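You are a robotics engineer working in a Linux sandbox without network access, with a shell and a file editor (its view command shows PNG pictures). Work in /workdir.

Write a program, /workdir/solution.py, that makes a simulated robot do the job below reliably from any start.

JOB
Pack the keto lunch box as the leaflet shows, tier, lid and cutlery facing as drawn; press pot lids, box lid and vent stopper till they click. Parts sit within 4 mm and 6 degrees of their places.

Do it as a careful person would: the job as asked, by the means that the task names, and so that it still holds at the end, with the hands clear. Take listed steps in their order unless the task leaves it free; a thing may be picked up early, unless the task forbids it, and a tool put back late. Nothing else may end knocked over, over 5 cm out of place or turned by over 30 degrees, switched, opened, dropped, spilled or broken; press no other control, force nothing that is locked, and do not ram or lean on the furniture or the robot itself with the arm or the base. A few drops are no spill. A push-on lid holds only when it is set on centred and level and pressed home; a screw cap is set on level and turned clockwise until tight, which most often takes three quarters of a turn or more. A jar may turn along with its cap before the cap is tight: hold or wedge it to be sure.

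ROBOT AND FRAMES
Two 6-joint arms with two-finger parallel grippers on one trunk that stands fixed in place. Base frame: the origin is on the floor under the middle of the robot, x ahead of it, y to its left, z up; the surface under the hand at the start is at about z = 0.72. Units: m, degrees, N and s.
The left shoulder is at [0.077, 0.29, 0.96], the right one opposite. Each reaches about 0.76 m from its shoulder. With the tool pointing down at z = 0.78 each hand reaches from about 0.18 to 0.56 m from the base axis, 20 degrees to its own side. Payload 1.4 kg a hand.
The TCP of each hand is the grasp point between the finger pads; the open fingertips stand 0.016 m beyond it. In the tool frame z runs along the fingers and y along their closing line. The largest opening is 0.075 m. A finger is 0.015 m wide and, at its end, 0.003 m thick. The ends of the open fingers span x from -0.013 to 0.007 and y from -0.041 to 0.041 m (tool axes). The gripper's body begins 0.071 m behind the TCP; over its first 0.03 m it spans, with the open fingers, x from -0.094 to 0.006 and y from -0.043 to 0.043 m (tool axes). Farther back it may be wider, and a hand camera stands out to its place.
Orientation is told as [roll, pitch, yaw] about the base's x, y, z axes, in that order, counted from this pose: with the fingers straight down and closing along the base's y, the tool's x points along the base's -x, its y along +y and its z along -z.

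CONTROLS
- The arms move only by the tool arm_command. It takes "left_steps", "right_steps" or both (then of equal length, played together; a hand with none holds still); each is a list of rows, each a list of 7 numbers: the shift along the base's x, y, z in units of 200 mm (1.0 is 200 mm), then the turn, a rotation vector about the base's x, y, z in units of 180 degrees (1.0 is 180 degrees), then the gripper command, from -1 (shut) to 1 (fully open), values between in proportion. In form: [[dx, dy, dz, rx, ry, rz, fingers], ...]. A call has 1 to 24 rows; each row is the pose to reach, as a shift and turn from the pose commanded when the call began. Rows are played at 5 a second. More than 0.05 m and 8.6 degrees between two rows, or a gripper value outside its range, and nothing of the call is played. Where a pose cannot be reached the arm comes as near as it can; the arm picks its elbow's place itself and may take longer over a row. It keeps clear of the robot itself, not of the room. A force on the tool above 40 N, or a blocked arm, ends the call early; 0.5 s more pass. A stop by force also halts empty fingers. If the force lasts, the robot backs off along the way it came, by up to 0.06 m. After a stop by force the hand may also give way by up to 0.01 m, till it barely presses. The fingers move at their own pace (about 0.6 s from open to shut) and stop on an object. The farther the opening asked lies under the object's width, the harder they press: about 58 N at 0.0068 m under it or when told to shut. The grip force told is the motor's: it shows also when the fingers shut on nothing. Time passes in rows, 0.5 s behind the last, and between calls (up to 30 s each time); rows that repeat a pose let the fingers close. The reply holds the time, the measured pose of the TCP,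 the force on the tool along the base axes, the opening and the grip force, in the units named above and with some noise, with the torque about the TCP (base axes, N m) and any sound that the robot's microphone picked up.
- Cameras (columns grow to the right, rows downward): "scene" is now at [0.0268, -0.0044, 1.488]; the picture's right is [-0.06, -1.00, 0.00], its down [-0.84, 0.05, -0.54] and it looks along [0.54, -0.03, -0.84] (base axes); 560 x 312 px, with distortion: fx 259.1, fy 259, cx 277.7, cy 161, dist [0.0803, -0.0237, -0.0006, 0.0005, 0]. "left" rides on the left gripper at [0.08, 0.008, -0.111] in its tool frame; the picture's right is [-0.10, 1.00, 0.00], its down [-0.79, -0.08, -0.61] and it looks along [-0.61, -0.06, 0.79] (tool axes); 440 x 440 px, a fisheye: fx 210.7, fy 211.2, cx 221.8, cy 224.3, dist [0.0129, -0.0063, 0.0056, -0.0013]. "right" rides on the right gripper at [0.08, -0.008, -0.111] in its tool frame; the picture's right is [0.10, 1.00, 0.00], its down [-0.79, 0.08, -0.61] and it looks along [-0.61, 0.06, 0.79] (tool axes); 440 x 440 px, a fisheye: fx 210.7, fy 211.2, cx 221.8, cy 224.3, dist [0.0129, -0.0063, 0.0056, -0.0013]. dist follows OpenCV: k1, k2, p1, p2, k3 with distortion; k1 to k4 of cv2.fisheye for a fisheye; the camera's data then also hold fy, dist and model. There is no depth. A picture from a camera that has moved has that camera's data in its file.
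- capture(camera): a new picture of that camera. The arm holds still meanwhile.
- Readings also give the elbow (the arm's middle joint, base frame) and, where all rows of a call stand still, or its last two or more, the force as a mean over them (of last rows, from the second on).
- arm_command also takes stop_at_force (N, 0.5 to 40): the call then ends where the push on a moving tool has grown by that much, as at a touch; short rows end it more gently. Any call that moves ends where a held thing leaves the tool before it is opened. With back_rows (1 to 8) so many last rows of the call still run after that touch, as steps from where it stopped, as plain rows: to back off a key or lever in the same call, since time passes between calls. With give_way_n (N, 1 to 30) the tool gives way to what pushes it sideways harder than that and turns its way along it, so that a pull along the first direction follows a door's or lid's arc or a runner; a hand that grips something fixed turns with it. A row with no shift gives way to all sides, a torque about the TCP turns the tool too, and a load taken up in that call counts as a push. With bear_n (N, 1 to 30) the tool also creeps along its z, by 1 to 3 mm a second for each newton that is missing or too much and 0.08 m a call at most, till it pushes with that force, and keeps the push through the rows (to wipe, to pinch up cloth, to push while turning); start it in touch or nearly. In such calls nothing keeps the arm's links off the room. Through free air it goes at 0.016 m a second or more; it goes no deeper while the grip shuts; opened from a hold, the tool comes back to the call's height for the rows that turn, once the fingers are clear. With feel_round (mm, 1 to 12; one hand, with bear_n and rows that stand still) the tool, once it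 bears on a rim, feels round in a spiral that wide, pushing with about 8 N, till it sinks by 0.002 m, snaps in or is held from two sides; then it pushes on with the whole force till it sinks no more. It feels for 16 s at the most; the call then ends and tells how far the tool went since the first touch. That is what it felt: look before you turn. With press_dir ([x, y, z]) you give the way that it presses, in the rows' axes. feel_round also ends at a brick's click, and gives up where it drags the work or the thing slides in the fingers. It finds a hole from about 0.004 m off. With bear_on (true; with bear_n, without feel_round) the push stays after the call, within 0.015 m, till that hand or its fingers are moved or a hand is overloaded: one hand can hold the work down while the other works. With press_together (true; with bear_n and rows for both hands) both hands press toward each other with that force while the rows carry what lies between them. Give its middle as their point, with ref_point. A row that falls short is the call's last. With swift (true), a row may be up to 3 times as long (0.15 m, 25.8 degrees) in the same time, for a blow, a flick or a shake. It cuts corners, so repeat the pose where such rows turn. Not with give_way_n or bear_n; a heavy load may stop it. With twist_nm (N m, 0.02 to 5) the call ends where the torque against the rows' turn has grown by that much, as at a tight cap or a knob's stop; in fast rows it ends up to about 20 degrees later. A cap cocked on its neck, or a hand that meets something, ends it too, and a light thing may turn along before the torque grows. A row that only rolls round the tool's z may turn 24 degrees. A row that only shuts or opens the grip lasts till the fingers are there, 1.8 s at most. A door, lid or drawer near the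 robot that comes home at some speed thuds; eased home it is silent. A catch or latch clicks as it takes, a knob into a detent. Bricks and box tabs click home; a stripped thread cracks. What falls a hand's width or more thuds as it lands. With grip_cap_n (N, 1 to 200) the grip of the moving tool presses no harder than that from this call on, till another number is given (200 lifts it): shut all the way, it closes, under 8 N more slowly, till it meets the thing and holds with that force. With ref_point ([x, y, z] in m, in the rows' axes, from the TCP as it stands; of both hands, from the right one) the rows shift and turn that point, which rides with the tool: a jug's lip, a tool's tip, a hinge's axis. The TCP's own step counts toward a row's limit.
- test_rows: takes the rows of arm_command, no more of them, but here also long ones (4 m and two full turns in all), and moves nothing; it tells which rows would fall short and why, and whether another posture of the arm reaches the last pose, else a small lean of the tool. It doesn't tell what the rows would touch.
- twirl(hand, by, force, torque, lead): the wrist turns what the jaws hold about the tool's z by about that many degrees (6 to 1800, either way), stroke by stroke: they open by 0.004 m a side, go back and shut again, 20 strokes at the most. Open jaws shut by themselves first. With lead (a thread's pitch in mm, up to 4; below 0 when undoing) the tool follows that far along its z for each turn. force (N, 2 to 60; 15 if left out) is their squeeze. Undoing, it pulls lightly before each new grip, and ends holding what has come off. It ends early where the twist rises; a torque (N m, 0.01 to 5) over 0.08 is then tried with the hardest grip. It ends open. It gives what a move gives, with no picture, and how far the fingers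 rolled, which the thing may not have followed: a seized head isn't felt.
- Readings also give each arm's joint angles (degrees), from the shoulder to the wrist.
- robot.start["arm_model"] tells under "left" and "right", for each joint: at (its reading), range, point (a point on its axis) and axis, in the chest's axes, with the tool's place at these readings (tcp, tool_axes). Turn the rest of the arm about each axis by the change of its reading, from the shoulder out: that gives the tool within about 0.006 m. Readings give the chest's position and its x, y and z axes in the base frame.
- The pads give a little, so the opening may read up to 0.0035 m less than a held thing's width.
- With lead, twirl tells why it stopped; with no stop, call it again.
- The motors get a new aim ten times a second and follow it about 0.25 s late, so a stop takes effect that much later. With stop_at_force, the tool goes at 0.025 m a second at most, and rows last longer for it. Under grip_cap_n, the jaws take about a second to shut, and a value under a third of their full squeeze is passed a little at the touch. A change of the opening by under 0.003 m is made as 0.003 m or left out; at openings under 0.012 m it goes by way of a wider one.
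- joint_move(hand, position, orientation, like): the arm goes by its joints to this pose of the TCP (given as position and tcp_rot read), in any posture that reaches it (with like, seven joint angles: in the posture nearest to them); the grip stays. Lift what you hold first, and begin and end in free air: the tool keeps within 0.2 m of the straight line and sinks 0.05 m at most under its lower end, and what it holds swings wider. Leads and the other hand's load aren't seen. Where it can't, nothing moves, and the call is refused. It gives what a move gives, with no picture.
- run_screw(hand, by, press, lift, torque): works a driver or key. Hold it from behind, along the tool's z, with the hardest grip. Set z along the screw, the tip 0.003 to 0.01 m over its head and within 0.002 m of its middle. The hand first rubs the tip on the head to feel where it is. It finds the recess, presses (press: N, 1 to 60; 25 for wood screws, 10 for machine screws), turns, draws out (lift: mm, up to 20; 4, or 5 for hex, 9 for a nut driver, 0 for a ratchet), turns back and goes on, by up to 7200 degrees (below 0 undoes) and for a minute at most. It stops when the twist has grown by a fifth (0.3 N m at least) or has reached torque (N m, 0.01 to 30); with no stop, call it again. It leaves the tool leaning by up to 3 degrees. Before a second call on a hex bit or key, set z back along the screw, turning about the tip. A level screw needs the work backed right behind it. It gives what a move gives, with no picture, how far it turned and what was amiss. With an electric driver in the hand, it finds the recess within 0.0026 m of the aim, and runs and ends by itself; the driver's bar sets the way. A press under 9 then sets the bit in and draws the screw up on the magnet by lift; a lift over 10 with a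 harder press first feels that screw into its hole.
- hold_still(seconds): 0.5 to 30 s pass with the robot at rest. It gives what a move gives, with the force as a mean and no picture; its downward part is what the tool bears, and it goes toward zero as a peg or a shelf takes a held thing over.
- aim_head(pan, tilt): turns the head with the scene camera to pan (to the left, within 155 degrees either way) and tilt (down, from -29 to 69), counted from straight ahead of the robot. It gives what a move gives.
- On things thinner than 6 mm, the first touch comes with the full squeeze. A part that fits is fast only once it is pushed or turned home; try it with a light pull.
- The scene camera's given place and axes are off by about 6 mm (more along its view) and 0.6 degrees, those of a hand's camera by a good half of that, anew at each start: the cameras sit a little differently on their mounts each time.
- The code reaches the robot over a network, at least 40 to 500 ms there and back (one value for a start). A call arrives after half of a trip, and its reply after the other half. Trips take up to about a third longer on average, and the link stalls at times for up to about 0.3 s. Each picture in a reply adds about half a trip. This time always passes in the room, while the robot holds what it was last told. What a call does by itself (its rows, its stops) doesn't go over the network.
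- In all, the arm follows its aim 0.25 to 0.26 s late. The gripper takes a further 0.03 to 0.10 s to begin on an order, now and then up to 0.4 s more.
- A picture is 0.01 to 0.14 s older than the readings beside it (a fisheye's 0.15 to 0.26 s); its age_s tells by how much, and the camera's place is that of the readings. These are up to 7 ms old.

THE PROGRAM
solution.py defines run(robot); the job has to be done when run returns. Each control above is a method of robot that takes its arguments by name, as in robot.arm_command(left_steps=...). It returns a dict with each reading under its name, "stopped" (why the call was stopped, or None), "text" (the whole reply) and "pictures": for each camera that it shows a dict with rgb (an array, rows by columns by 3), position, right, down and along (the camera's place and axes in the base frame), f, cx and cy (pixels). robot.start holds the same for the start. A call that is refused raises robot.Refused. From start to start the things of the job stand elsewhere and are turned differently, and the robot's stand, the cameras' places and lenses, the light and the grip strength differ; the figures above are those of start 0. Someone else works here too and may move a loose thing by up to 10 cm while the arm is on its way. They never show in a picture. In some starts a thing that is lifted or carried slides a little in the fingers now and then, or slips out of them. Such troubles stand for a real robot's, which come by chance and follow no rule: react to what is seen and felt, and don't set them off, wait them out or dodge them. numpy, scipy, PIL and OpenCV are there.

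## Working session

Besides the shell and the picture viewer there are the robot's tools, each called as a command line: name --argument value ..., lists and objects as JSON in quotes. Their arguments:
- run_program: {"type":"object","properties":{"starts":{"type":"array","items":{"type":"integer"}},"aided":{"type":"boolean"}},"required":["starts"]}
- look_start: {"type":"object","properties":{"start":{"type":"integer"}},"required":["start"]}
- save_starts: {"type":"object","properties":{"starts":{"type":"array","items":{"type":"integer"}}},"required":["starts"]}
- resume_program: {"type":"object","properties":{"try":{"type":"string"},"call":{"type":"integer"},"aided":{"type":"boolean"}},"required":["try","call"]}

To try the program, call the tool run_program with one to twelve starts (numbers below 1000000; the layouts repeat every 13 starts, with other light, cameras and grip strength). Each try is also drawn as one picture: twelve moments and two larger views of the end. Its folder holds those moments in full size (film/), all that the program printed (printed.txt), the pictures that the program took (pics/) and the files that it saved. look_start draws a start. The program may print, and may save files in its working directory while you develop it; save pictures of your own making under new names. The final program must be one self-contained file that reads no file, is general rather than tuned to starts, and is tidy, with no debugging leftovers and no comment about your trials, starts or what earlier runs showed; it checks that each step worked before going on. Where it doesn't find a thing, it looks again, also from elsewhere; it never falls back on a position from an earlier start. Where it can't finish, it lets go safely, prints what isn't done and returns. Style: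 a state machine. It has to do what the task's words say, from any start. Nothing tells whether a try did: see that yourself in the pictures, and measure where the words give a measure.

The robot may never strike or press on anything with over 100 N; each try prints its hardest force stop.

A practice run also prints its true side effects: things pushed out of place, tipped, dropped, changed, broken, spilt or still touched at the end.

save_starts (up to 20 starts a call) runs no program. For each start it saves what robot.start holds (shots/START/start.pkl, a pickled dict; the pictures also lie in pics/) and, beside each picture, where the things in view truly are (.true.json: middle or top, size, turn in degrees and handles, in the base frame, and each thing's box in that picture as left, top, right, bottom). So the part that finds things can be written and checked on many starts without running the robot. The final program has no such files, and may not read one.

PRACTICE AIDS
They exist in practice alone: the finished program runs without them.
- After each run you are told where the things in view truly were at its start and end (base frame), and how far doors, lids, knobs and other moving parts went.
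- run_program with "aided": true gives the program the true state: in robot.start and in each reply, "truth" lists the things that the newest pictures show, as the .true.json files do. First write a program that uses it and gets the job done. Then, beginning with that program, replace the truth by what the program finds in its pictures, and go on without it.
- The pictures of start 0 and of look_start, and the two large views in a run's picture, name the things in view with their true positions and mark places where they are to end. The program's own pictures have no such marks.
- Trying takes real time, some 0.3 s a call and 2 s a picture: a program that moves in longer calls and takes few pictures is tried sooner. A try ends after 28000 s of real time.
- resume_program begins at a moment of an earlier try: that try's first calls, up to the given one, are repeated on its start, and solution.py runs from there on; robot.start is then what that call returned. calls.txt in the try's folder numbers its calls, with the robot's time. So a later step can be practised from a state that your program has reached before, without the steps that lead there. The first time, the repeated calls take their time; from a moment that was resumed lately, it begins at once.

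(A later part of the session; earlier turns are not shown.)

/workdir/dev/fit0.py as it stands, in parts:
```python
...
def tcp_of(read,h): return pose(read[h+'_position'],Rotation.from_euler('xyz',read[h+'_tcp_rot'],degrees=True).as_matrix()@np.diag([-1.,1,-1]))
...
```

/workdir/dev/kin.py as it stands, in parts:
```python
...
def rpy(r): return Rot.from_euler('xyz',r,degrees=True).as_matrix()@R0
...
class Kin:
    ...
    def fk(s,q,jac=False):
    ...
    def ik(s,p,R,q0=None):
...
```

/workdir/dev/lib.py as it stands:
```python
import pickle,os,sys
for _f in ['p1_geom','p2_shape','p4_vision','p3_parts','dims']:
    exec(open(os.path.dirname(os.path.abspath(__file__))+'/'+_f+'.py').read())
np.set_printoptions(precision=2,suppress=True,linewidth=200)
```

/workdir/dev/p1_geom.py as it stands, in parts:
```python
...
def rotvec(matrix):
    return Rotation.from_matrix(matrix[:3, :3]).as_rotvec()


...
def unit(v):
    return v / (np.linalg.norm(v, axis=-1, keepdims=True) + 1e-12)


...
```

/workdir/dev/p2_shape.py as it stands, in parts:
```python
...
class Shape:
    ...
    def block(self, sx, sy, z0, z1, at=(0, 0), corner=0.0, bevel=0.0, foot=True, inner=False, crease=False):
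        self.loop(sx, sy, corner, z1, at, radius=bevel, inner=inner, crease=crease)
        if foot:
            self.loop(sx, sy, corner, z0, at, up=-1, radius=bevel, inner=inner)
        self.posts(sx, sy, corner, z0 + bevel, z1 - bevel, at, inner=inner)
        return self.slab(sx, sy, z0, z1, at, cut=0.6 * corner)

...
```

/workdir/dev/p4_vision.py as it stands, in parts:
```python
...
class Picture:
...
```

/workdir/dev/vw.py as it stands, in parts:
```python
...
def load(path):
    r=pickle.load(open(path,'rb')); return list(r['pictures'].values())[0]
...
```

View /workdir/v/a.png

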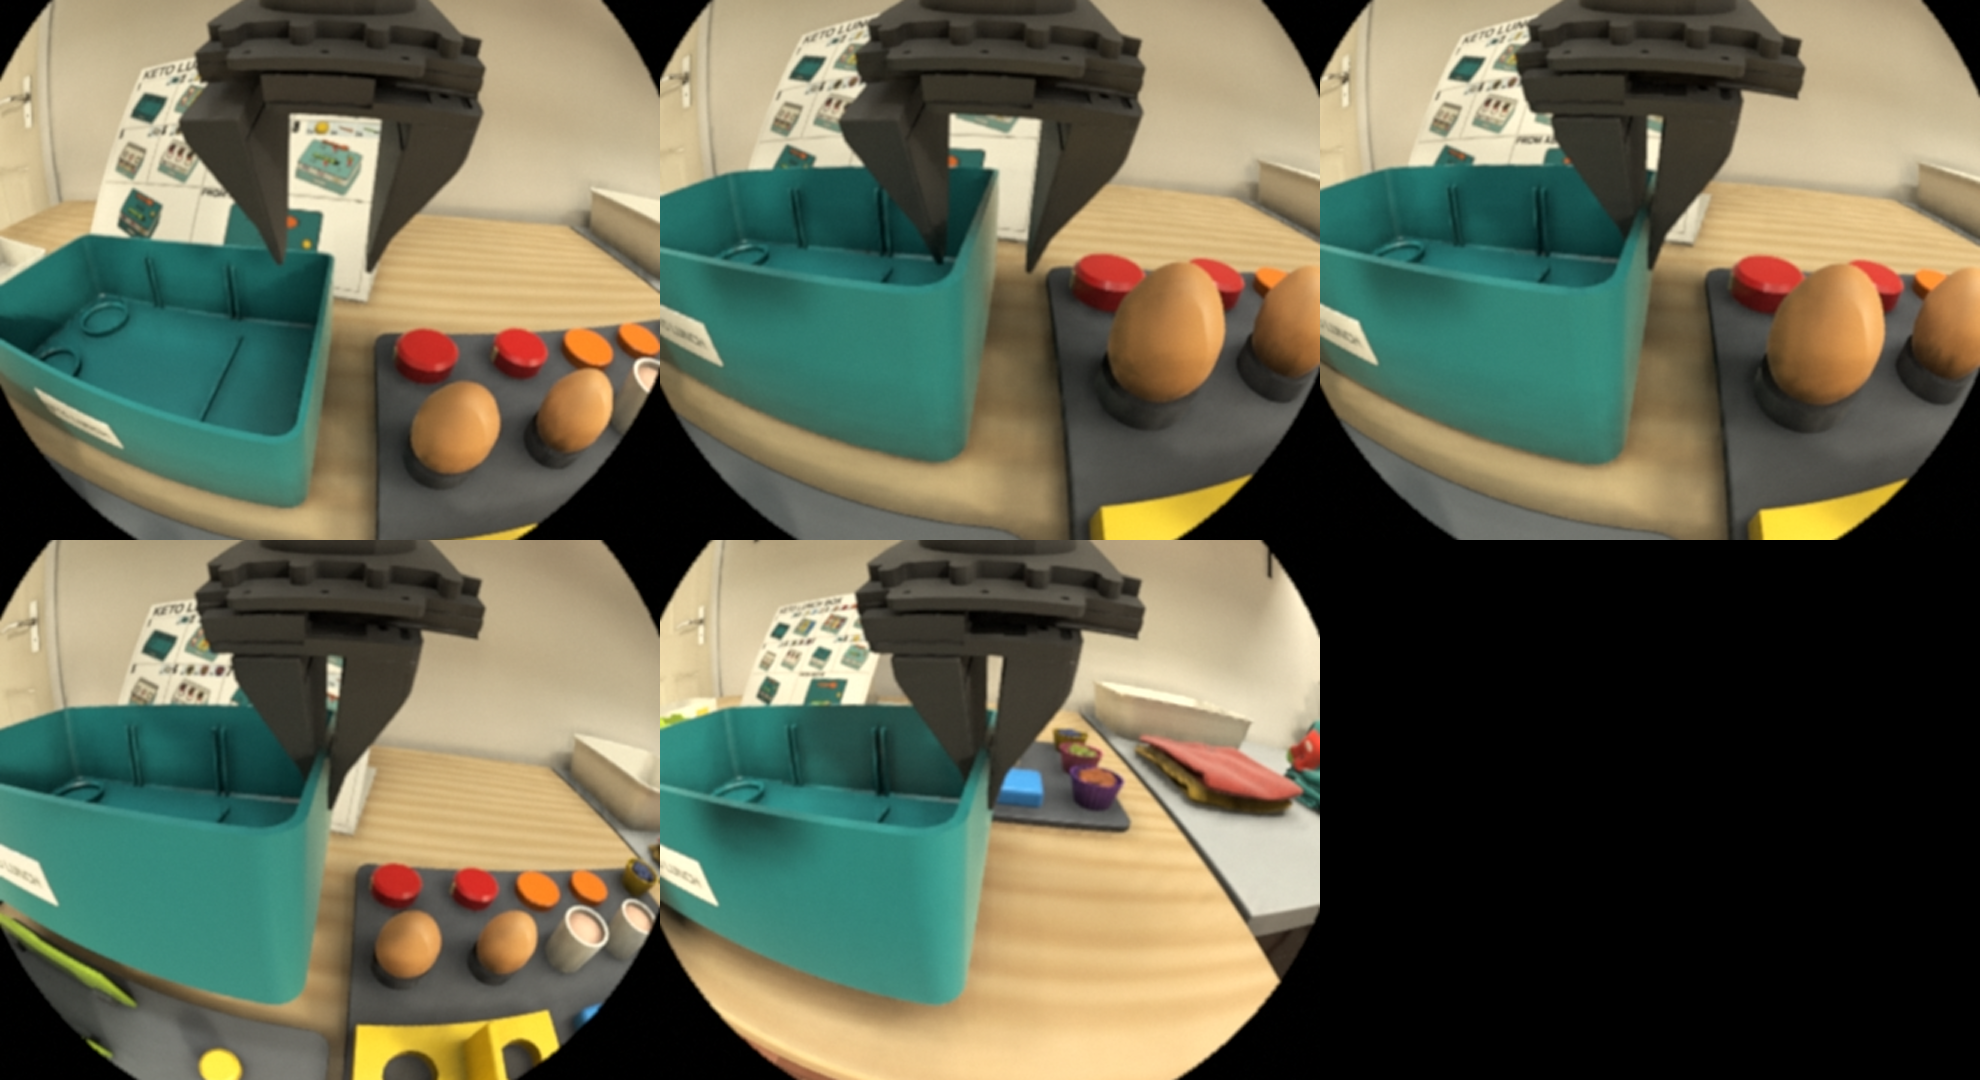

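View /workdir/v/b.png

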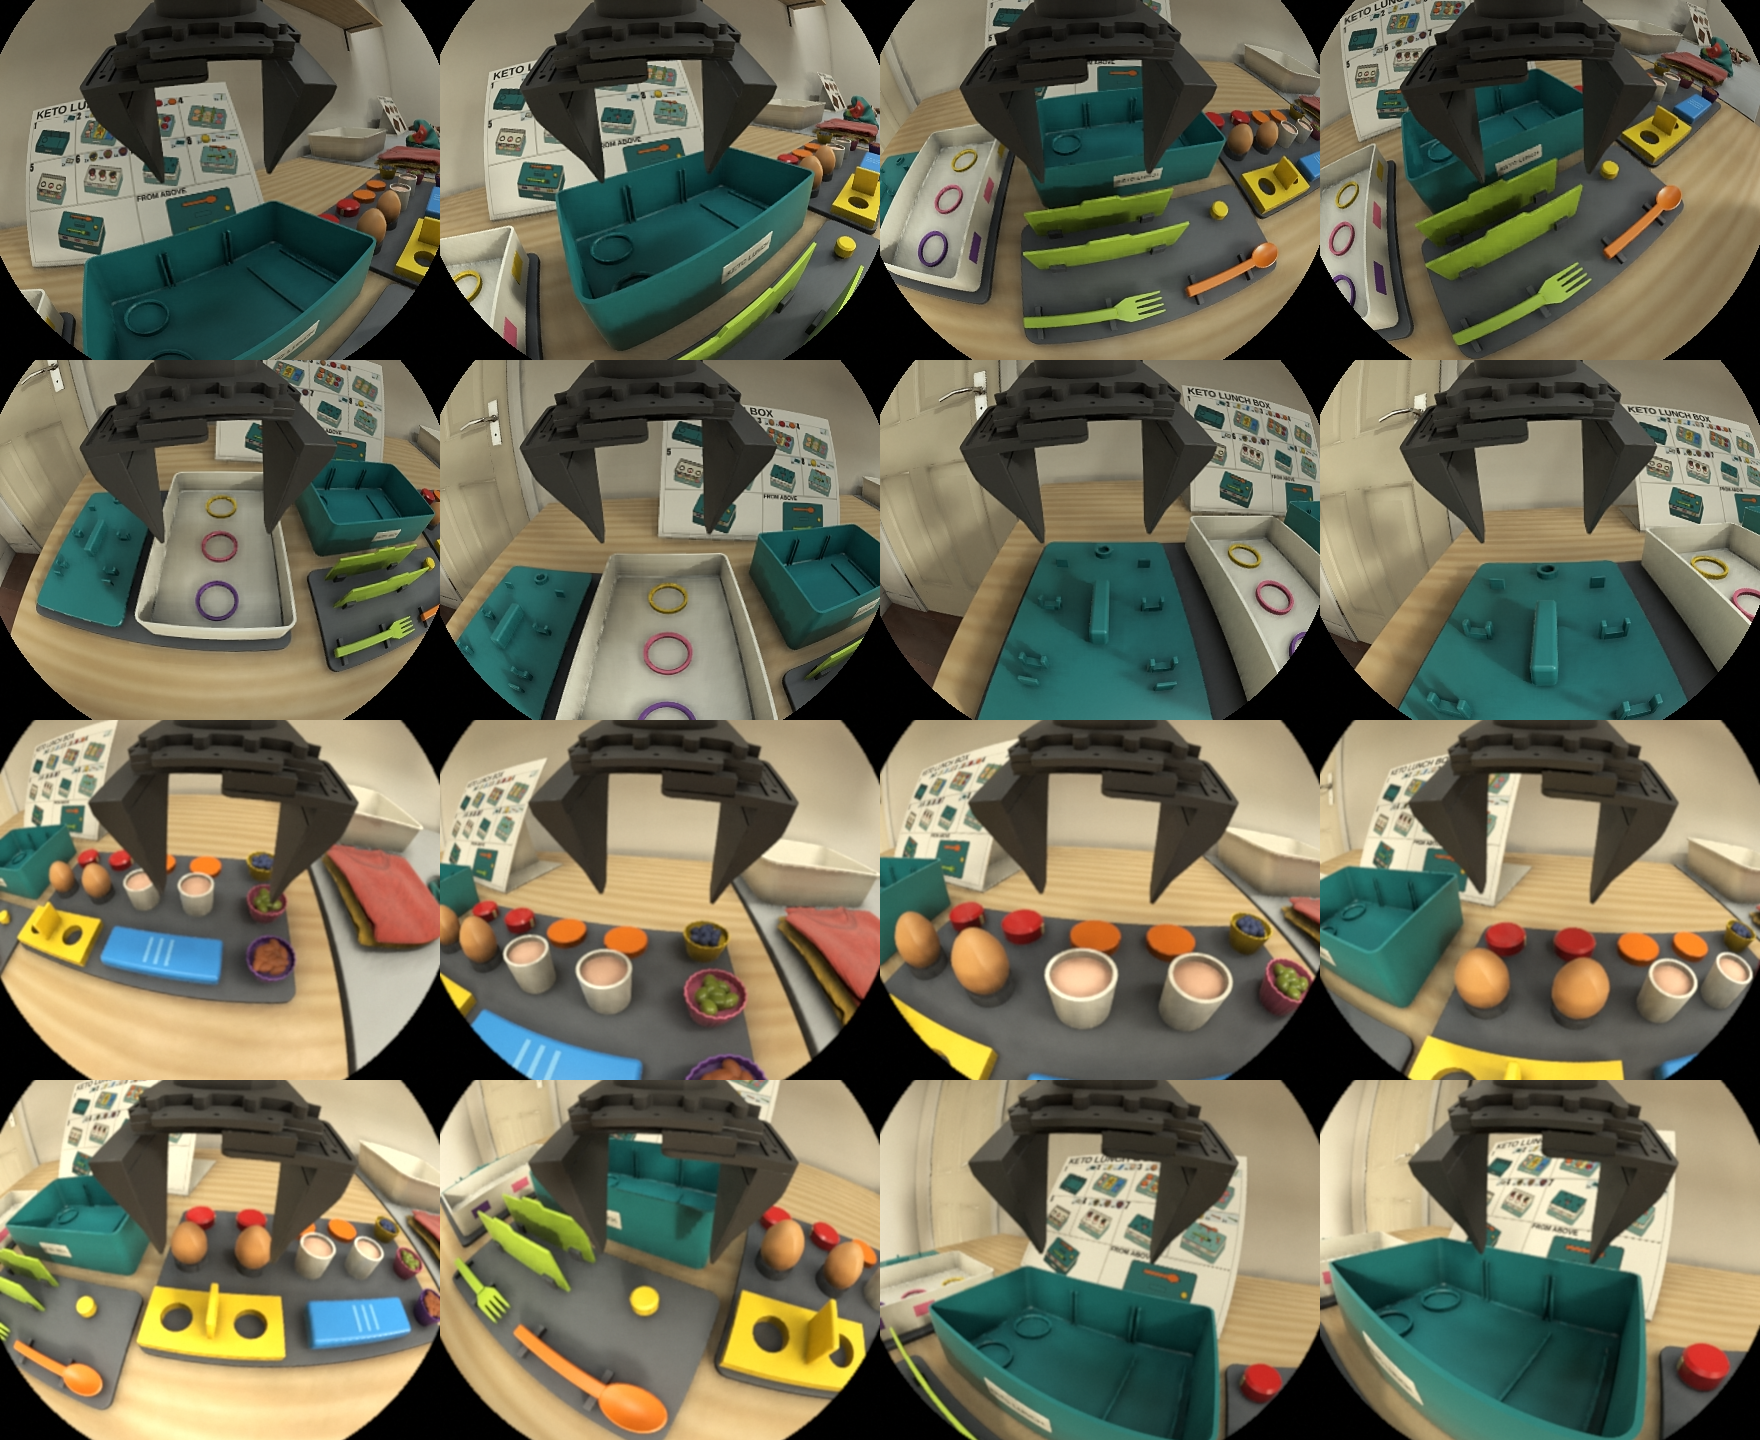

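```bash
cd /workdir/dev; cat > t6.py <<'E'
from fit0 import *
from kin import Kin
views,worlds,D,L=pickle.load(open('ba1.pkl','rb'))
def ad(T):
    R=T[:3,:3];p=T[:3,3]; S=np.cross(np.eye(3),p); return np.block([[R,S@R],[0*R,R]])
res={}
for run in [0,1,5]:
  st,_=pickle.load(open(f'../runs/008_start{run}/shots.pkl','rb'))
  for h in ['right','left']:
    K=Kin(st['arm_model'][h]); V=[v for v in views if v['run']==run and v['cam']==h and v['c']['w'].sum()>150]
    B={k:[] for k in ['mount','off','grav','base','lash','scale','sin']}; E=[];Wt=[]
    for v in V:
        Tr=tcp_of(v['read'],h); C=Picture(v['pic']).camera; M=inv(Tr)@C; Tt=v['C']@inv(M)
        q,_=K.ik(Tr[:3,3],Tr[:3,:3],np.radians(v['read'][h+'_joint angles']))
        p,R,J,P,A=K.fk(q,True)
        E.append(np.r_[Tt[:3,3]-p,rotvec(Tt[:3,:3]@R.T)])
        B['mount'].append(np.block([[R,0*R],[0*R,R]])); B['off'].append(J)
        B['base'].append(np.block([[np.eye(3),np.cross(np.eye(3),p).T*1],[0*R,np.eye(3)]]))
        pts=[(P[1]+P[2])/2,(P[2]+P[3])/2,P[4],p-R[:,2]*.1]; ms=[1.4,1.0,.8,.7]; first=[1,2,3,5]
        tau=np.array([sum(A[j]@np.cross(x-P[j],[0,0,-9.8*m]) for x,m,f in zip(pts,ms,first) if f>=j) for j in range(6)])
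        B['grav'].append(J*tau); B['lash'].append(J*np.tanh((v['qc']-q)[K.J]/.003)); B['scale'].append(J*q[K.J])
    E=np.array(E); w=np.r_[1,1,1,.15,.15,.15]
    for keys in [['mount'],['mount','off'],['mount','base'],['mount','off','grav'],['mount','off','lash'],['mount','off','scale'],['mount','off','base'],['mount','off','grav','lash'],['mount','off','grav','lash','scale','base']]:
        A=np.concatenate([np.array(B[k]) for k in keys],2); Aw=(A*w[:,None]).reshape(-1,A.shape[2])
        x=np.linalg.solve(Aw.T@Aw+1e-4*np.eye(A.shape[2]),Aw.T@(E*w).ravel()); r=E-A@x
        sd=np.sqrt((r**2).mean(0)*E.size/(E.size-len(x)))
        res.setdefault(' '.join(keys),[]).append(sd)
        if keys==['mount','off','grav','lash']: print(run,h,len(V),'mount',x[:3]*1e3,x[3:6]/DEG,'off',x[6:12]/DEG,'grav',x[12:18]/DEG,'lash',x[18:]/DEG)
for k,v in res.items(): v=np.array(v); print(k,v.mean(0)[:3]*1e3,v.mean(0)[3:]/DEG)
E
python3 t6.py
```

```text
0 right 30 mount [ 2.   -0.34  5.62] [ 0.    0.15 -0.33] off [-0.6  -2.84  1.95 -1.43 -1.58 -0.33] grav [ 0.    0.15 -0.15  0.71  1.26  0.19] lash [-0.09 -0.   -0.03 -0.07 -0.21 -0.06]
0 left 22 mount [ 3.9  -1.08 -2.17] [-0.47  0.33  0.38] off [ 0.31  0.62 -0.98  0.37  0.77 -0.37] grav [ 0.   -0.    0.07  0.29 -1.11 -1.05] lash [-0.25 -0.01  0.03 -0.02 -0.04  0.02]
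1 right 30 mount [-1.91  4.12  6.17] [-0.8  -0.21 -0.43] off [-0.7  -2.23  1.87 -1.07 -1.92 -0.42] grav [ 0.    0.15 -0.21  0.66  0.99  0.41] lash [-0.14 -0.05 -0.06 -0.02 -0.15 -0.04]
1 left 22 mount [ 1.26 -0.65  3.51] [ 0.28 -0.22 -1.28] off [-0.08  0.55 -1.19  0.51  0.46  1.28] grav [ 0.    0.    0.09  0.63 -0.49  0.14] lash [-0.21  0.03  0.11  0.02 -0.22  0.03]
5 right 30 mount [-0.57  3.59 -0.25] [-0.08 -0.01  1.18] off [ 0.65 -1.5   1.3  -0.86  1.88  1.18] grav [ 0.    0.1  -0.13  0.65  1.32  0.37] lash [-0.2  -0.06 -0.04  0.   -0.12 -0.04]
5 left 22 mount [ 2.54 -0.4  -6.42] [-0.23 -0.05  0.93] off [ 0.39  0.12 -0.69 -0.46  0.82 -0.93] grav [ 0.    0.    0.24 -0.21 -1.2  -1.27] lash [-0.26  0.    0.02  0.05 -0.1  -0.04]
mount [1.12 1.66 1.12] [0.86 0.82 0.2 ]
mount off [1.18 1.53 1.04] [0.31 0.25 0.16]
mount base [0.69 1.46 1.48] [0.58 0.58 0.21]
mount off grav [1.08 1.59 0.88] [0.3  0.21 0.16]
mount off lash [1.09 1.04 1.04] [0.31 0.26 0.1 ]
mount off scale [0.88 1.05 0.89] [0.29 0.2  0.18]
mount off base [0.6  0.97 0.57] [0.15 0.16 0.16]
mount off grav lash [0.98 1.06 0.87] [0.31 0.22 0.1 ]
mount off grav lash scale base [0.47 0.5  0.43] [0.12 0.16 0.09]
```

```bash
cd /workdir/dev; cat > t7.py <<'E'
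exec(open('t6.py').read().split('res={}')[0])
DATA=[]
for run in [0,1,5]:
  st,_=pickle.load(open(f'../runs/008_start{run}/shots.pkl','rb'))
  for h in ['right','left']:
    K=Kin(st['arm_model'][h]); V=[v for v in views if v['run']==run and v['cam']==h and v['c']['w'].sum()>150]
    B={}; E=[]; add=lambda k,m:B.setdefault(k,[]).append(m)
    for v in V:
        Tr=tcp_of(v['read'],h); C=Picture(v['pic']).camera; M=inv(Tr)@C; Tt=v['C']@inv(M)
        q,_=K.ik(Tr[:3,3],Tr[:3,:3],np.radians(v['read'][h+'_joint angles']))
        p,R,J,P,A=K.fk(q,True)
        E.append(np.r_[Tt[:3,3]-p,rotvec(Tt[:3,:3]@R.T)])
        add('mount',np.block([[R,0*R],[0*R,R]])); add('off',J)
        add('bshift',np.eye(6)[:,:3]); add('btilt',np.vstack([np.cross(np.eye(3),p-P[0]).T,np.eye(3)])[:,:2])
        pts=[(P[1]+P[2])/2,(P[2]+P[3])/2,P[4],p-R[:,2]*.1]; ms=[1.4,1.0,.8,.7]; first=[1,2,3,5]
        tau=np.array([sum(A[j]@np.cross(x-P[j],[0,0,-9.8*m]) for x,m,f in zip(pts,ms,first) if f>=j) for j in range(6)])
        add('grav',(J*tau)[:,1:5]); add('lash',J*np.tanh((v['qc']-q)[K.J]/.003)); add('scale',J*(q-K.at)[K.J]); add('sq',J*(q-K.at)[K.J]**2)
        add('glash',(J*np.tanh(tau/.03))[:,4:])
        add('link',np.array([np.r_[unit(P[2]-P[1]),0,0,0],np.r_[unit(P[3]-P[2]),0,0,0]]).T)
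    DATA.append((run,h,np.array(E),{k:np.array(v) for k,v in B.items()}))
w=np.r_[1,1,1,.2,.2,.2]
SD=dict(mount=[.004]*3+[.015]*3,off=.025,bshift=.004,btilt=.015,grav=[.003,.003,.01,.02],lash=.003,scale=.01,sq=.01,glash=.003,link=.002)
def ev(keys,show=False):
    out=[]
    for run,h,E,B in DATA:
        A=np.concatenate([B[k] for k in keys],2); sd=np.concatenate([np.broadcast_to(SD[k],B[k].shape[2]) for k in keys])
        Aw=A*w[:,None]/.0005; Ew=E*w/.0005; H=np.einsum('nij,nik->jk',Aw,Aw)+np.diag(1/sd**2); b=np.einsum('nij,ni->j',Aw,Ew)
        r=np.array([E[i]-A[i]@np.linalg.solve(H-Aw[i].T@Aw[i],b-Aw[i].T@Ew[i]) for i in range(len(E))]); out.append(np.sqrt((r**2).mean(0)))
        if show:
            x=np.linalg.solve(H,b); i=0; s=''
            for k in keys: n=B[k].shape[2]; s+=f' {k} {x[i:i+n]*(1e3 if k in("bshift","link") else np.r_[[1e3]*3,[1/DEG]*3] if k=="mount" else 1/DEG)}'; i+=n
            print(run,h,s)
    o=np.mean(out,0); print(keys,o[:3]*1e3,o[3:]/DEG)
b=['mount','off']
for k in SD:
    if k not in b: ev(b+[k])
b+=['btilt','lash']
for k in SD:
    if k not in b: ev(b+[k])
ev(list(SD),True)
E
python3 t7.py
```

```text
['mount', 'off', 'bshift'] [0.73 1.23 1.04] [0.29 0.22 0.16]
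['mount', 'off', 'btilt'] [1.28 1.51 0.8 ] [0.16 0.19 0.16]
['mount', 'off', 'grav'] [1.19 1.66 0.92] [0.3  0.2  0.16]
['mount', 'off', 'lash'] [1.23 1.16 1.11] [0.31 0.24 0.1 ]
['mount', 'off', 'scale'] [0.96 1.14 0.92] [0.3  0.2  0.18]
['mount', 'off', 'sq'] [1.03 1.19 0.97] [0.3  0.24 0.18]
['mount', 'off', 'glash'] [1.29 1.66 1.07] [0.32 0.23 0.15]
['mount', 'off', 'link'] [1.04 1.63 0.9 ] [0.3  0.2  0.16]
['mount', 'off', 'btilt', 'lash', 'bshift'] [0.61 0.6  0.56] [0.12 0.16 0.09]
['mount', 'off', 'btilt', 'lash', 'grav'] [1.11 1.11 0.51] [0.15 0.17 0.09]
['mount', 'off', 'btilt', 'lash', 'scale'] [0.9  0.71 0.52] [0.15 0.18 0.14]
['mount', 'off', 'btilt', 'lash', 'sq'] [0.96 0.8  0.59] [0.15 0.2  0.14]
['mount', 'off', 'btilt', 'lash', 'glash'] [1.21 1.09 0.7 ] [0.16 0.19 0.09]
['mount', 'off', 'btilt', 'lash', 'link'] [0.92 1.1  0.53] [0.14 0.18 0.09]
0 right  mount [-0.28 -0.07  0.14  0.03  0.33 -0.11] off [-0.51 -0.    0.16 -1.22 -1.75 -0.31] bshift [-4.72 -2.23 -4.22] btilt [-0.16 -0.97] grav [ 0.07 -0.06  0.21  0.52] lash [-0.16 -0.02 -0.01 -0.01 -0.11 -0.06] scale [ 0.36  0.05  0.02 -0.03 -0.17  0.03] sq [-0.24 -0.21  0.   -0.1  -0.4  -0.01] glash [-0.02  0.02] link [ 0.   -0.23]
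0 left  mount [ 4.66 -1.32 -2.22 -0.42  0.36  0.26] off [ 0.15  0.51  0.24  0.26  0.58 -0.58] bshift [ 3.46 -1.29 -2.34] btilt [ 0.08 -1.08] grav [0.02 0.01 0.23 0.2 ] lash [-0.13 -0.05  0.02  0.01 -0.03  0.01] scale [-0.08  0.15 -0.09 -0.21 -0.14 -0.09] sq [-0.02 -0.06  0.03 -0.19  0.06 -0.01] glash [ 0.03 -0.02] link [0.64 0.55]
1 right  mount [-3.52  4.28  2.47 -0.75 -0.03 -0.28] off [-0.57  0.02 -0.19 -1.07 -2.19 -0.36] bshift [-3.35 -2.23 -1.26] btilt [-0.24 -0.89] grav [0.1  0.02 0.2  0.43] lash [-0.19 -0.05 -0.03 -0.02 -0.07 -0.05] scale [ 0.1  -0.15  0.16  0.06 -0.23  0.08] sq [-0.03 -0.06  0.17 -0.16 -0.35 -0.04] glash [-0.01 -0.  ] link [-0.62 -0.06]
1 left  mount [ 1.39  0.04  2.05  0.21 -0.15 -0.72] off [0.03 0.16 0.4  0.38 0.2  2.  ] bshift [ 3.15  1.04 -2.75] btilt [ 0.14 -0.73] grav [ 0.03 -0.04  0.41  0.53] lash [-0.12 -0.03  0.03  0.02 -0.09 -0.02] scale [ 0.02  0.19 -0.09 -0.01 -0.1  -0.01] sq [ 0.1  -0.17 -0.02 -0.05  0.14  0.02] glash [-0.06 -0.  ] link [-0.05  0.61]
5 right  mount [-1.58  3.01 -2.86 -0.12  0.03  0.54] off [ 0.61 -0.3   0.53 -0.3   1.86  1.79] bshift [-0.01  0.68 -3.47] btilt [-0.04 -0.99] grav [ 0.1  -0.12  0.4   0.29] lash [-0.17 -0.04 -0.02 -0.01 -0.11 -0.03] scale [-0.08  0.19  0.19 -0.01 -0.09  0.03] sq [ 0.06 -0.01 -0.12 -0.11 -0.36 -0.03] glash [0.   0.06] link [-1.2 -0.6]
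5 left  mount [ 2.93 -0.73 -5.67 -0.08 -0.14  0.62] off [-0.05  1.82  0.57 -1.03  0.65 -1.64] bshift [ 1.57 -3.77  1.62] btilt [ 0.06 -0.96] grav [-0.07  0.05  0.28 -0.16] lash [-0.17 -0.03  0.01  0.01 -0.07 -0.03] scale [-0.07  0.13 -0.51 -0.31 -0.29  0.01] sq [-0.09 -0.21 -0.07 -0.19  0.21  0.05] glash [-0.06 -0.05] link [ 0.33 -0.84]
['mount', 'off', 'bshift', 'btilt', 'grav', 'lash', 'scale', 'sq', 'glash', 'link'] [0.6  0.58 0.48] [0.12 0.15 0.09]
```

```bash
cd /workdir
cat dev/ex4.py; head -c 3000 runs/007_start0/printed.txt; python3 - <<'E'
import cv2,numpy as np,json
ims=[cv2.imread(f'shots/{i}/pics/000_scene.png')[50:250,60:520] for i in range(13)]
ims+= [ims[0]*0]*3
cv2.imwrite('v/a.png',np.vstack([np.hstack(ims[i:i+4]) for i in (0,4,8,12)]))
import glob
for i in range(13):
    t=json.load(open(glob.glob(f'shots/{i}/pics/*scene*.true.json')[0]))['things']
    d={x['name']:x for x in t}
    print(i,[(k[:6],d[k]['centre'][:2],d[k]['yaw']) for k in ['egg cradle','almond cup','upper tier','lunch fork'] if k in d])
E
```

```text
def run(robot):
    x=X(robot); log=[]
    h='right'; K=x.K[h]
    def rows(qs,tag):
        pc,Rc=x.cmd[h]; way=[K.fk(q) for q in qs]
        rr=[[float(v) for v in [*((a-pc)/.2),*(logR(b@Rc.T)/np.pi),1]] for a,b in way]
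        x.last=robot.arm_command(right_steps=rr); x.cmd[h]=way[-1]
        log.append((tag,np.array(qs),{k:v for k,v in x.last.items() if k not in('text','truth')}))
    def wait(t,tag):
        x.last=robot.hold_still(seconds=t); log.append((tag,log[-1][1][-1:],{k:v for k,v in x.last.items() if k not in('text','truth')}))
    for pi,(p,R) in enumerate([([0.32,-0.3,0.82],tool(10,10)),([0.58,-0.4,0.85],tool(-10,35))]):
        x.go(h,p,R); q0,_=K.ik(np.array(p),R)
        d=np.radians([1,1,0,1,1,1,1])
        for a in list(np.arange(0.3,3.1,0.3))+list(np.arange(2.7,-3.1,-0.3))+list(np.arange(-2.7,0.1,0.3)):
            rows([q0+a*d],('stair',pi,a))
        wait(2,('wait',pi)); wait(5,('wait',pi))
        for a in [2,0,-2,0]:
            rows([q0+a*d],('jump',pi,a)); wait(0.5,('wait',pi)); wait(2,('wait',pi))
        for s in [1,-1]:
            rows([q0+s*d,q0+2*s*d],('jump',pi,s*4))
            rows([q0+s*a*(-1)**i*d for i,a in enumerate(np.linspace(1.2,0,22))],('dither',pi,s))
            rows([q0+s*d,q0+2*s*d],('jump',pi,s*4))
            rows([q0+s*a*(-1)**i*d for i,a in enumerate(np.linspace(1.2,0,12)) for _ in (0,1)],('dither2',pi,s))
    pickle.dump((robot.start['arm_model'],log),open('log.pkl','wb'))
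right t 2.2 to [ 0.32 -0.3   0.82] err mm [1.6 1.4 4.2] deg [ 0.4 -0.2  0.1] F [-0.2, -1.0, 2.2] w 0.075 []
right t 87.2 to [ 0.58 -0.4   0.85] err mm [-4.4  4.3  5.5] deg [0.  0.3 1. ] F [-11.4, 1.9, -0.5] w 0.075 []
0 [('egg cr', [0.474, -0.28], 0.0), ('almond', [0.475, -0.56], -90.0), ('upper ', [0.549, 0.213], -5.0), ('lunch ', [0.388, 0.028], -90.0)]
1 [('egg cr', [0.474, -0.28], 0.0), ('almond', [0.475, -0.56], -90.0), ('upper ', [0.566, 0.215], -9.0), ('lunch ', [0.388, 0.028], -90.0)]
2 [('egg cr', [0.474, -0.28], 0.0), ('almond', [0.475, -0.56], -90.0), ('upper ', [0.575, 0.214], 6.0), ('lunch ', [0.388, 0.028], -90.0)]
3 [('egg cr', [0.474, -0.28], 0.0), ('almond', [0.475, -0.56], -90.0), ('upper ', [0.549, 0.196], -1.0), ('lunch ', [0.388, 0.028], -90.0)]
4 [('egg cr', [0.465, -0.283], 0.0), ('almond', [0.465, -0.563], -90.0), ('upper ', [0.543, 0.211], -5.0), ('lunch ', [0.388, 0.028], -90.0)]
5 [('egg cr', [0.474, -0.28], 0.0), ('almond', [0.475, -0.56], -90.0), ('upper ', [0.579, 0.209], 4.0), ('lunch ', [0.388, 0.028], -90.0)]
6 [('egg cr', [0.469, -0.283], -1.0), ('almond', [0.463, -0.563], -91.0), ('upper ', [0.52, 0.214], -7.0), ('lunch ', [0.388, 0.028], -90.0)]
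7 [('egg cr', [0.474, -0.28], 0.0), ('almond', [0.475, -0.56], -90.0), ('upper ', [0.579, 0.209], -2.0), ('lunch ', [0.388, 0.028], -90.0)]
8 [('egg cr', [0.434, -0.293], 3.0), ('almond', [0.452, -0.572], -87.0), ('upper ', [0.54, 0.2], -1.0), ('lunch ', [0.388, 0.028], -90.0)]
9 [('egg cr', [0.457, -0.288], 0.0), ('almond', [0.458, -0.568], -90.0), ('upper ', [0.56, 0.199], 1.0), ('lunch ', [0.388, 0.028], -90.0)]
10 [('egg cr', [0.474, -0.28], 0.0), ('almond', [0.475, -0.56], -90.0), ('upper ', [0.539, 0.214], 5.0), ('lunch ', [0.388, 0.028], -90.0)]
11 [('egg cr', [0.474, -0.28], 0.0), ('almond', [0.475, -0.56], -90.0), ('upper ', [0.562, 0.21], -2.0), ('lunch ', [0.388, 0.028], -90.0)]
12 [('egg cr', [0.482, -0.285], -1.0), ('almond', [0.478, -0.565], -91.0), ('upper ', [0.55, 0.204], -1.0), ('lunch ', [0.388, 0.028], -90.0)]
```

View /workdir/v/a.png

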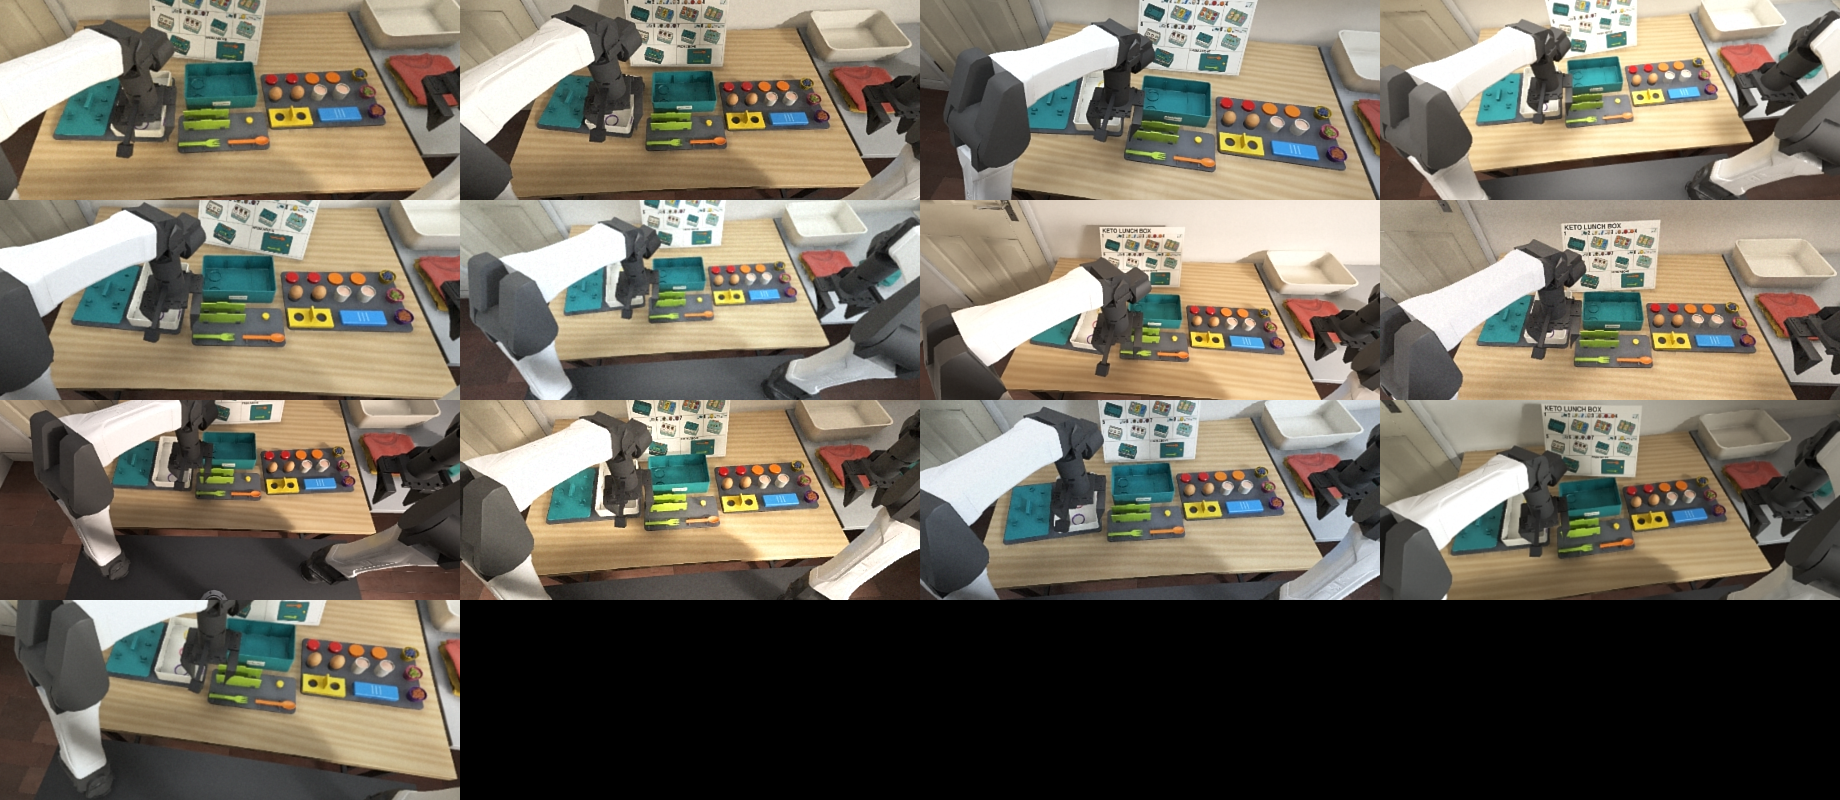

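```bash
cd /workdir/dev; cat > t8.py <<'E'
import pickle,numpy as np
from kin import *
m,log=pickle.load(open('../runs/007_start0/log.pkl','rb')); K=Kin(m['right'])
prev=None
for tag,qs,r in log:
    if tag[1]!=0: continue
    q,_=K.ik(np.array(r['right_position']),rpy(r['right_tcp_rot']),np.radians(r['right_joint angles']))
    qr=np.array(r['right_joint angles'])[K.J]
    if prev is None: q0=qs[-1]-np.radians([.3,.3,0,.3,.3,.3,.3]); prev=1
    print(tag[0],'%.1f'%np.degrees(qs[-1]-q0)[0],' '.join('%5.2f'%x for x in np.degrees(q-qs[-1])[K.J]),'|',' '.join('%5.1f'%x for x in qr-np.degrees(qs[-1])[K.J]),r['t'],r['right_force'])
print(log[0][2]); print(m['right'])
E
python3 t8.py
```

```text
stair 0.3 -0.17 -0.62 -0.29  0.18 -0.75 -0.17 |  -0.1  -0.7  -0.3   0.3  -0.8  -0.2 3.0 [-1.0, -0.2, 1.6]
stair 0.6 -0.23 -0.65 -0.35 -0.00 -0.53 -0.35 |  -0.2  -0.7  -0.3  -0.0  -0.6  -0.4 3.8 [0.5, -0.9, 1.1]
stair 0.9 -0.02 -0.78 -0.19 -0.33 -0.18 -0.37 |   0.1  -0.8  -0.3  -0.2  -0.2  -0.3 4.5 [-0.4, -1.2, 2.0]
stair 1.2 -0.25 -0.83 -0.26 -0.00 -0.36 -0.32 |  -0.2  -0.9  -0.2  -0.0  -0.3  -0.3 5.3 [0.1, -0.9, 0.4]
stair 1.5 -0.44 -0.68 -0.31 -0.00 -0.61 -0.63 |  -0.4  -0.7  -0.3  -0.0  -0.6  -0.6 6.1 [-0.2, -1.0, 1.1]
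stair 1.8 -0.14 -0.76 -0.22 -0.10 -0.22 -0.25 |  -0.1  -0.8  -0.2  -0.1  -0.3  -0.3 6.9 [-3.1, -2.6, 2.0]
stair 2.1 -0.39 -0.75 -0.07 -0.23 -0.58 -0.41 |  -0.3  -0.8  -0.0  -0.2  -0.6  -0.4 7.9 [-2.9, -2.2, 1.3]
stair 2.4 -0.02 -0.67 -0.10 -0.44 -0.35 -0.24 |  -0.0  -0.7  -0.1  -0.4  -0.4  -0.3 8.7 [0.9, -0.3, 1.4]
stair 2.7 -0.06 -0.64 -0.13 -0.38 -0.19  0.01 |  -0.1  -0.7  -0.1  -0.4  -0.3  -0.1 9.5 [-0.6, -0.8, 1.4]
stair 3.0  0.03 -0.46 -0.18 -0.14 -0.14 -0.11 |   0.1  -0.5  -0.1  -0.1  -0.2  -0.2 10.3 [-3.4, -1.9, 1.5]
stair 2.7  0.09 -0.21  0.13  0.11  0.05  0.15 |   0.1  -0.2   0.2   0.1   0.0   0.0 11.1 [-0.1, 0.5, 0.6]
stair 2.4  0.29  0.11  0.42  0.33  0.13  0.25 |   0.3   0.1   0.5   0.4   0.1   0.2 11.9 [-1.1, 1.4, -1.7]
stair 2.1  0.29  0.33  0.71  0.31  0.38  0.45 |   0.3   0.3   0.7   0.4   0.4   0.4 12.7 [1.4, 2.3, -2.4]
stair 1.8  0.07  0.45  0.59  0.44  0.37  0.43 |   0.1   0.4   0.6   0.4   0.3   0.4 13.5 [-0.6, 1.3, -2.1]
stair 1.5  0.18  0.22  0.73  0.47  0.22  0.35 |   0.2   0.1   0.8   0.5   0.2   0.3 14.2 [0.1, 2.0, -1.1]
stair 1.2  0.21  0.40  0.61  0.50  0.50  0.49 |   0.2   0.4   0.6   0.5   0.5   0.5 15.0 [-0.1, 0.7, -2.8]
stair 0.9  0.26  0.51  0.50  0.55  0.36  0.55 |   0.2   0.4   0.5   0.6   0.3   0.5 15.8 [0.7, 0.6, -2.3]
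stair 0.6  0.47  0.44  0.42  0.51  0.57  0.49 |   0.5   0.4   0.4   0.5   0.5   0.4 16.6 [4.1, 0.3, -1.5]
stair 0.3  0.06  0.61  0.40  0.63  0.29  0.19 |   0.1   0.6   0.4   0.7   0.3   0.2 17.4 [-5.0, 0.8, -1.1]
stair 0.0  0.22  0.90  0.32  0.52  0.51  0.07 |   0.3   0.7   0.5   0.5   0.5   0.0 18.2 [0.5, 0.7, -2.2]
stair -0.3  0.09  0.52  0.62  0.35  0.38  0.17 |   0.1   0.5   0.7   0.4   0.3   0.1 19.0 [-0.2, 0.8, -2.4]
stair -0.6  0.17  0.59  0.53  0.39  0.56  0.09 |   0.2   0.5   0.5   0.5   0.5   0.0 19.8 [1.2, 1.2, -1.7]
stair -0.9  0.17  0.59  0.52  0.49  0.19  0.32 |   0.2   0.5   0.6   0.5   0.1   0.3 20.6 [0.4, 1.0, -1.3]
stair -1.2  0.31  0.57  0.50  0.46  0.32  0.20 |   0.4   0.5   0.6   0.5   0.3   0.2 21.4 [-1.3, 1.5, -3.4]
stair -1.5  0.47  0.60  0.60  0.30  0.65  0.49 |   0.4   0.6   0.6   0.3   0.5   0.4 22.1 [-1.9, -0.1, -1.3]
stair -1.8  0.30  0.44  0.70  0.16  0.28  0.58 |   0.3   0.4   0.7   0.3   0.2   0.5 22.9 [0.9, 0.2, -1.9]
stair -2.1  0.29  0.70  0.33  0.53  0.29  0.33 |   0.3   0.7   0.4   0.5   0.2   0.3 23.7 [-2.2, 1.0, -2.6]
stair -2.4  0.20  0.69  0.39  0.51  0.30  0.58 |   0.3   0.7   0.4   0.5   0.3   0.5 24.5 [-1.1, 0.9, -2.5]
stair -2.7  0.18  0.58  0.46  0.22  0.14  0.27 |   0.2   0.6   0.4   0.3   0.1   0.2 25.3 [-0.4, 0.9, -2.0]
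stair -3.0  0.40  0.69  0.42  0.56  0.31  0.52 |   0.5   0.6   0.5   0.6   0.3   0.6 26.1 [-1.7, 1.0, -2.1]
stair -2.7  0.19  0.36  0.13  0.25  0.14  0.31 |   0.2   0.3   0.2   0.2   0.1   0.3 26.9 [1.6, 0.6, -2.1]
stair -2.4  0.05  0.06 -0.11 -0.11 -0.14  0.06 |   0.1   0.0  -0.1  -0.0  -0.2   0.0 27.7 [3.7, -0.3, 1.0]
stair -2.1 -0.17 -0.17 -0.47 -0.16 -0.19 -0.27 |  -0.1  -0.2  -0.4  -0.2  -0.2  -0.3 28.5 [1.2, -0.8, 0.6]
stair -1.8 -0.13 -0.42 -0.45 -0.41 -0.01  0.01 |  -0.1  -0.4  -0.5  -0.3  -0.1   0.0 29.3 [-0.2, -1.0, 2.7]
stair -1.5 -0.31 -0.43 -0.31 -0.45 -0.21 -0.32 |  -0.3  -0.4  -0.3  -0.4  -0.2  -0.3 30.1 [0.9, -1.4, 0.8]
stair -1.2 -0.26 -0.60 -0.35 -0.26 -0.27 -0.42 |  -0.3  -0.6  -0.4  -0.1  -0.3  -0.5 30.8 [-2.1, -0.3, 1.5]
stair -0.9 -0.27 -0.53 -0.36 -0.27 -0.24 -0.20 |  -0.3  -0.6  -0.3  -0.2  -0.3  -0.2 31.6 [1.2, -1.1, 0.3]
stair -0.6 -0.46 -0.42 -0.39 -0.26 -0.36 -0.53 |  -0.5  -0.5  -0.4  -0.2  -0.4  -0.6 32.4 [-0.5, -1.0, 0.7]
stair -0.3 -0.40 -0.44 -0.42 -0.13 -0.52 -0.62 |  -0.4  -0.5  -0.4  -0.1  -0.6  -0.7 33.2 [1.3, 0.0, 2.3]
stair -0.0 -0.50 -0.64 -0.01 -0.29 -0.47 -0.56 |  -0.5  -0.7  -0.0  -0.2  -0.5  -0.6 34.0 [-4.0, -1.5, 1.5]
wait -0.0 -0.52 -0.58 -0.05 -0.19 -0.56 -0.59 |  -0.5  -0.7  -0.0  -0.2  -0.6  -0.6 36.6 [-1.7, -1.6, 1.0]
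wait -0.0 -0.48 -0.61  0.01 -0.22 -0.55 -0.55 |  -0.5  -0.6  -0.0  -0.1  -0.6  -0.6 42.2 [-1.2, -1.0, 0.1]
jump 2.0 -0.48 -0.62 -0.13 -0.56 -0.17 -0.49 |  -0.4  -0.7  -0.1  -0.5  -0.2  -0.5 43.0 [-2.9, -1.9, 0.4]
wait 2.0 -0.31 -0.63 -0.11 -0.47 -0.15 -0.42 |  -0.3  -0.7  -0.1  -0.4  -0.2  -0.4 44.2 [-0.6, -0.5, 2.3]
wait 2.0 -0.28 -0.65 -0.06 -0.50 -0.14 -0.39 |  -0.3  -0.6  -0.1  -0.4  -0.2  -0.4 46.8 [0.3, -0.2, 2.2]
jump 0.0  0.68  0.70  0.25  0.88  0.62  0.73 |   0.7   0.6   0.3   0.8   0.6   0.7 47.6 [-2.2, 0.7, -2.0]
wait 0.0  0.65  0.64  0.29  0.80  0.60  0.70 |   0.7   0.6   0.3   0.8   0.6   0.7 48.7 [-0.3, 1.3, -2.0]
wait 0.0  0.63  0.67  0.20  0.87  0.59  0.67 |   0.7   0.6   0.3   0.8   0.6   0.7 51.3 [-0.4, 0.1, -2.1]
jump -2.0  0.48  0.58  0.03  0.87  0.55  0.59 |   0.5   0.6   0.1   0.8   0.5   0.6 52.1 [3.5, 0.1, -1.5]
wait -2.0  0.45  0.52  0.11  0.76  0.52  0.57 |   0.5   0.6   0.1   0.8   0.5   0.6 53.2 [-0.2, 0.8, -1.8]
wait -2.0  0.44  0.58  0.05  0.66  0.50  0.56 |   0.5   0.6  -0.0   0.8   0.5   0.6 55.8 [1.2, 0.7, -1.7]
jump 0.0 -0.60 -0.56 -0.50 -0.28 -0.50 -0.84 |  -0.6  -0.6  -0.5  -0.3  -0.6  -0.9 56.6 [1.6, -2.1, 2.5]
wait 0.0 -0.60 -0.58 -0.44 -0.31 -0.50 -0.84 |  -0.6  -0.6  -0.4  -0.2  -0.6  -0.9 57.7 [0.8, -1.3, 1.4]
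wait 0.0 -0.58 -0.59 -0.37 -0.37 -0.50 -0.82 |  -0.6  -0.6  -0.4  -0.2  -0.6  -0.9 60.3 [-0.4, -0.2, 1.6]
jump 2.0 -0.73 -0.99  0.25 -0.44 -0.39 -0.94 |  -0.7  -1.0   0.2  -0.3  -0.4  -1.0 61.3 [1.5, -2.0, 1.1]
dither 0.0  0.01  0.09 -0.11  0.31  0.05  0.00 |  -0.0   0.0  -0.0   0.3   0.0   0.0 66.3 [-1.0, 0.4, -0.1]
jump 2.0 -0.23 -0.72 -0.24 -0.03 -0.20 -0.24 |  -0.3  -0.8  -0.1  -0.1  -0.3  -0.4 67.3 [-3.6, -1.7, 1.2]
dither2 0.0 -0.11 -0.07  0.11 -0.14 -0.04 -0.11 |  -0.1  -0.1   0.1  -0.1  -0.1  -0.1 72.7 [-0.4, -0.1, -0.5]
jump -2.0 -0.05  0.79  0.25  0.83  0.15 -0.04 |  -0.0   0.7   0.3   0.9   0.1   0.0 73.7 [-2.4, 1.2, -2.5]
dither 0.0  0.13  0.04 -0.16  0.12  0.01  0.03 |   0.2   0.0  -0.1   0.1   0.0   0.0 78.6 [1.4, 0.7, 0.1]
jump -2.0  0.04  0.51  0.71  0.56  0.15  0.05 |  -0.0   0.5   0.7   0.7   0.1   0.0 79.6 [-1.4, 1.2, -3.2]
dither2 0.0  0.07 -0.25  0.27 -0.03  0.01  0.06 |   0.1  -0.3   0.3  -0.0  -0.1   0.0 85.0 [0.1, -0.1, 0.5]
{'stopped': None, 't': 3.0, 'left_position': [0.307, 0.128, 0.9519], 'left_tcp_rot': [-0.7, 0.0, -0.3], 'left_force': [0.5, 0.1, -0.2], 'left_ft_torque': [0.01, -0.03, 0.03], 'left_gripper_width': 0.075, 'left_finger_force': 0.0, 'left_joint angles': [30.3, 14.4, 0.0, 94.8, 70.5, 89.4, 30.1], 'left_elbow': [0.134, 0.257, 1.2159], 'right_position': [0.3186, -0.298, 0.8213], 'right_tcp_rot': [0.5, -9.9, 10.0], 'right_force': [-1.0, -0.2, 1.6], 'right_ft_torque': [0.04, 0.04, 0.06], 'right_gripper_width': 0.075, 'right_finger_force': 0.2, 'right_joint angles': [0.7, 9.1, 0.0, 132.5, 28.7, 87.9, -9.2], 'right_elbow': [0.122, -0.2989, 1.221], "right joints allow a turn about the tool's z of": [130.0, -110.0], 'chest position': [-0.0001, 0.0001, 0.9599], 'chest axes': [[1.0, 0.0, 0.0], [0.0, 1.0, 0.0], [0.0, 0.0, 1.0]], 'head pan, tilt':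 [-3.4, 57.2], 'pictures': {}}
{'at': [-40.95, 24.17, 0.0, 81.37, 73.73, 90.51, -40.73], 'range': [[-148.0, 173.0], [-88.0, 118.0], [0.0, 0.0], [2.0, 175.0], [-88.0, 88.0], [2.0, 178.0], [-118.0, 118.0]], 'point': [[0.06, -0.3, -0.0409], [0.0751, -0.3131, 0.0], [0.0751, -0.3131, 0.0], [0.1568, -0.3839, 0.2409], [0.3472, -0.5492, 0.233], [0.3777, -0.5757, 0.1595], [0.348, -0.5504, 0.1237]], 'axis': [[0.0, 0.0, 1.0], [0.6554, 0.7552, 0.0], [0.0, 0.0, 0.0], [0.6554, 0.7552, 0.0], [0.6554, 0.7552, 0.0], [-0.7552, 0.6554, -0.0127], [0.0038, -0.015, -0.9999]], 'slides': [False, False, False, False, False, False, False], 'tcp': [0.3045, -0.5522, -0.0074], 'tool_axes': [[-1.0, 0.0039, -0.0038], [0.004, 0.9999, -0.015], [0.0038, -0.015, -0.9999]]}
```

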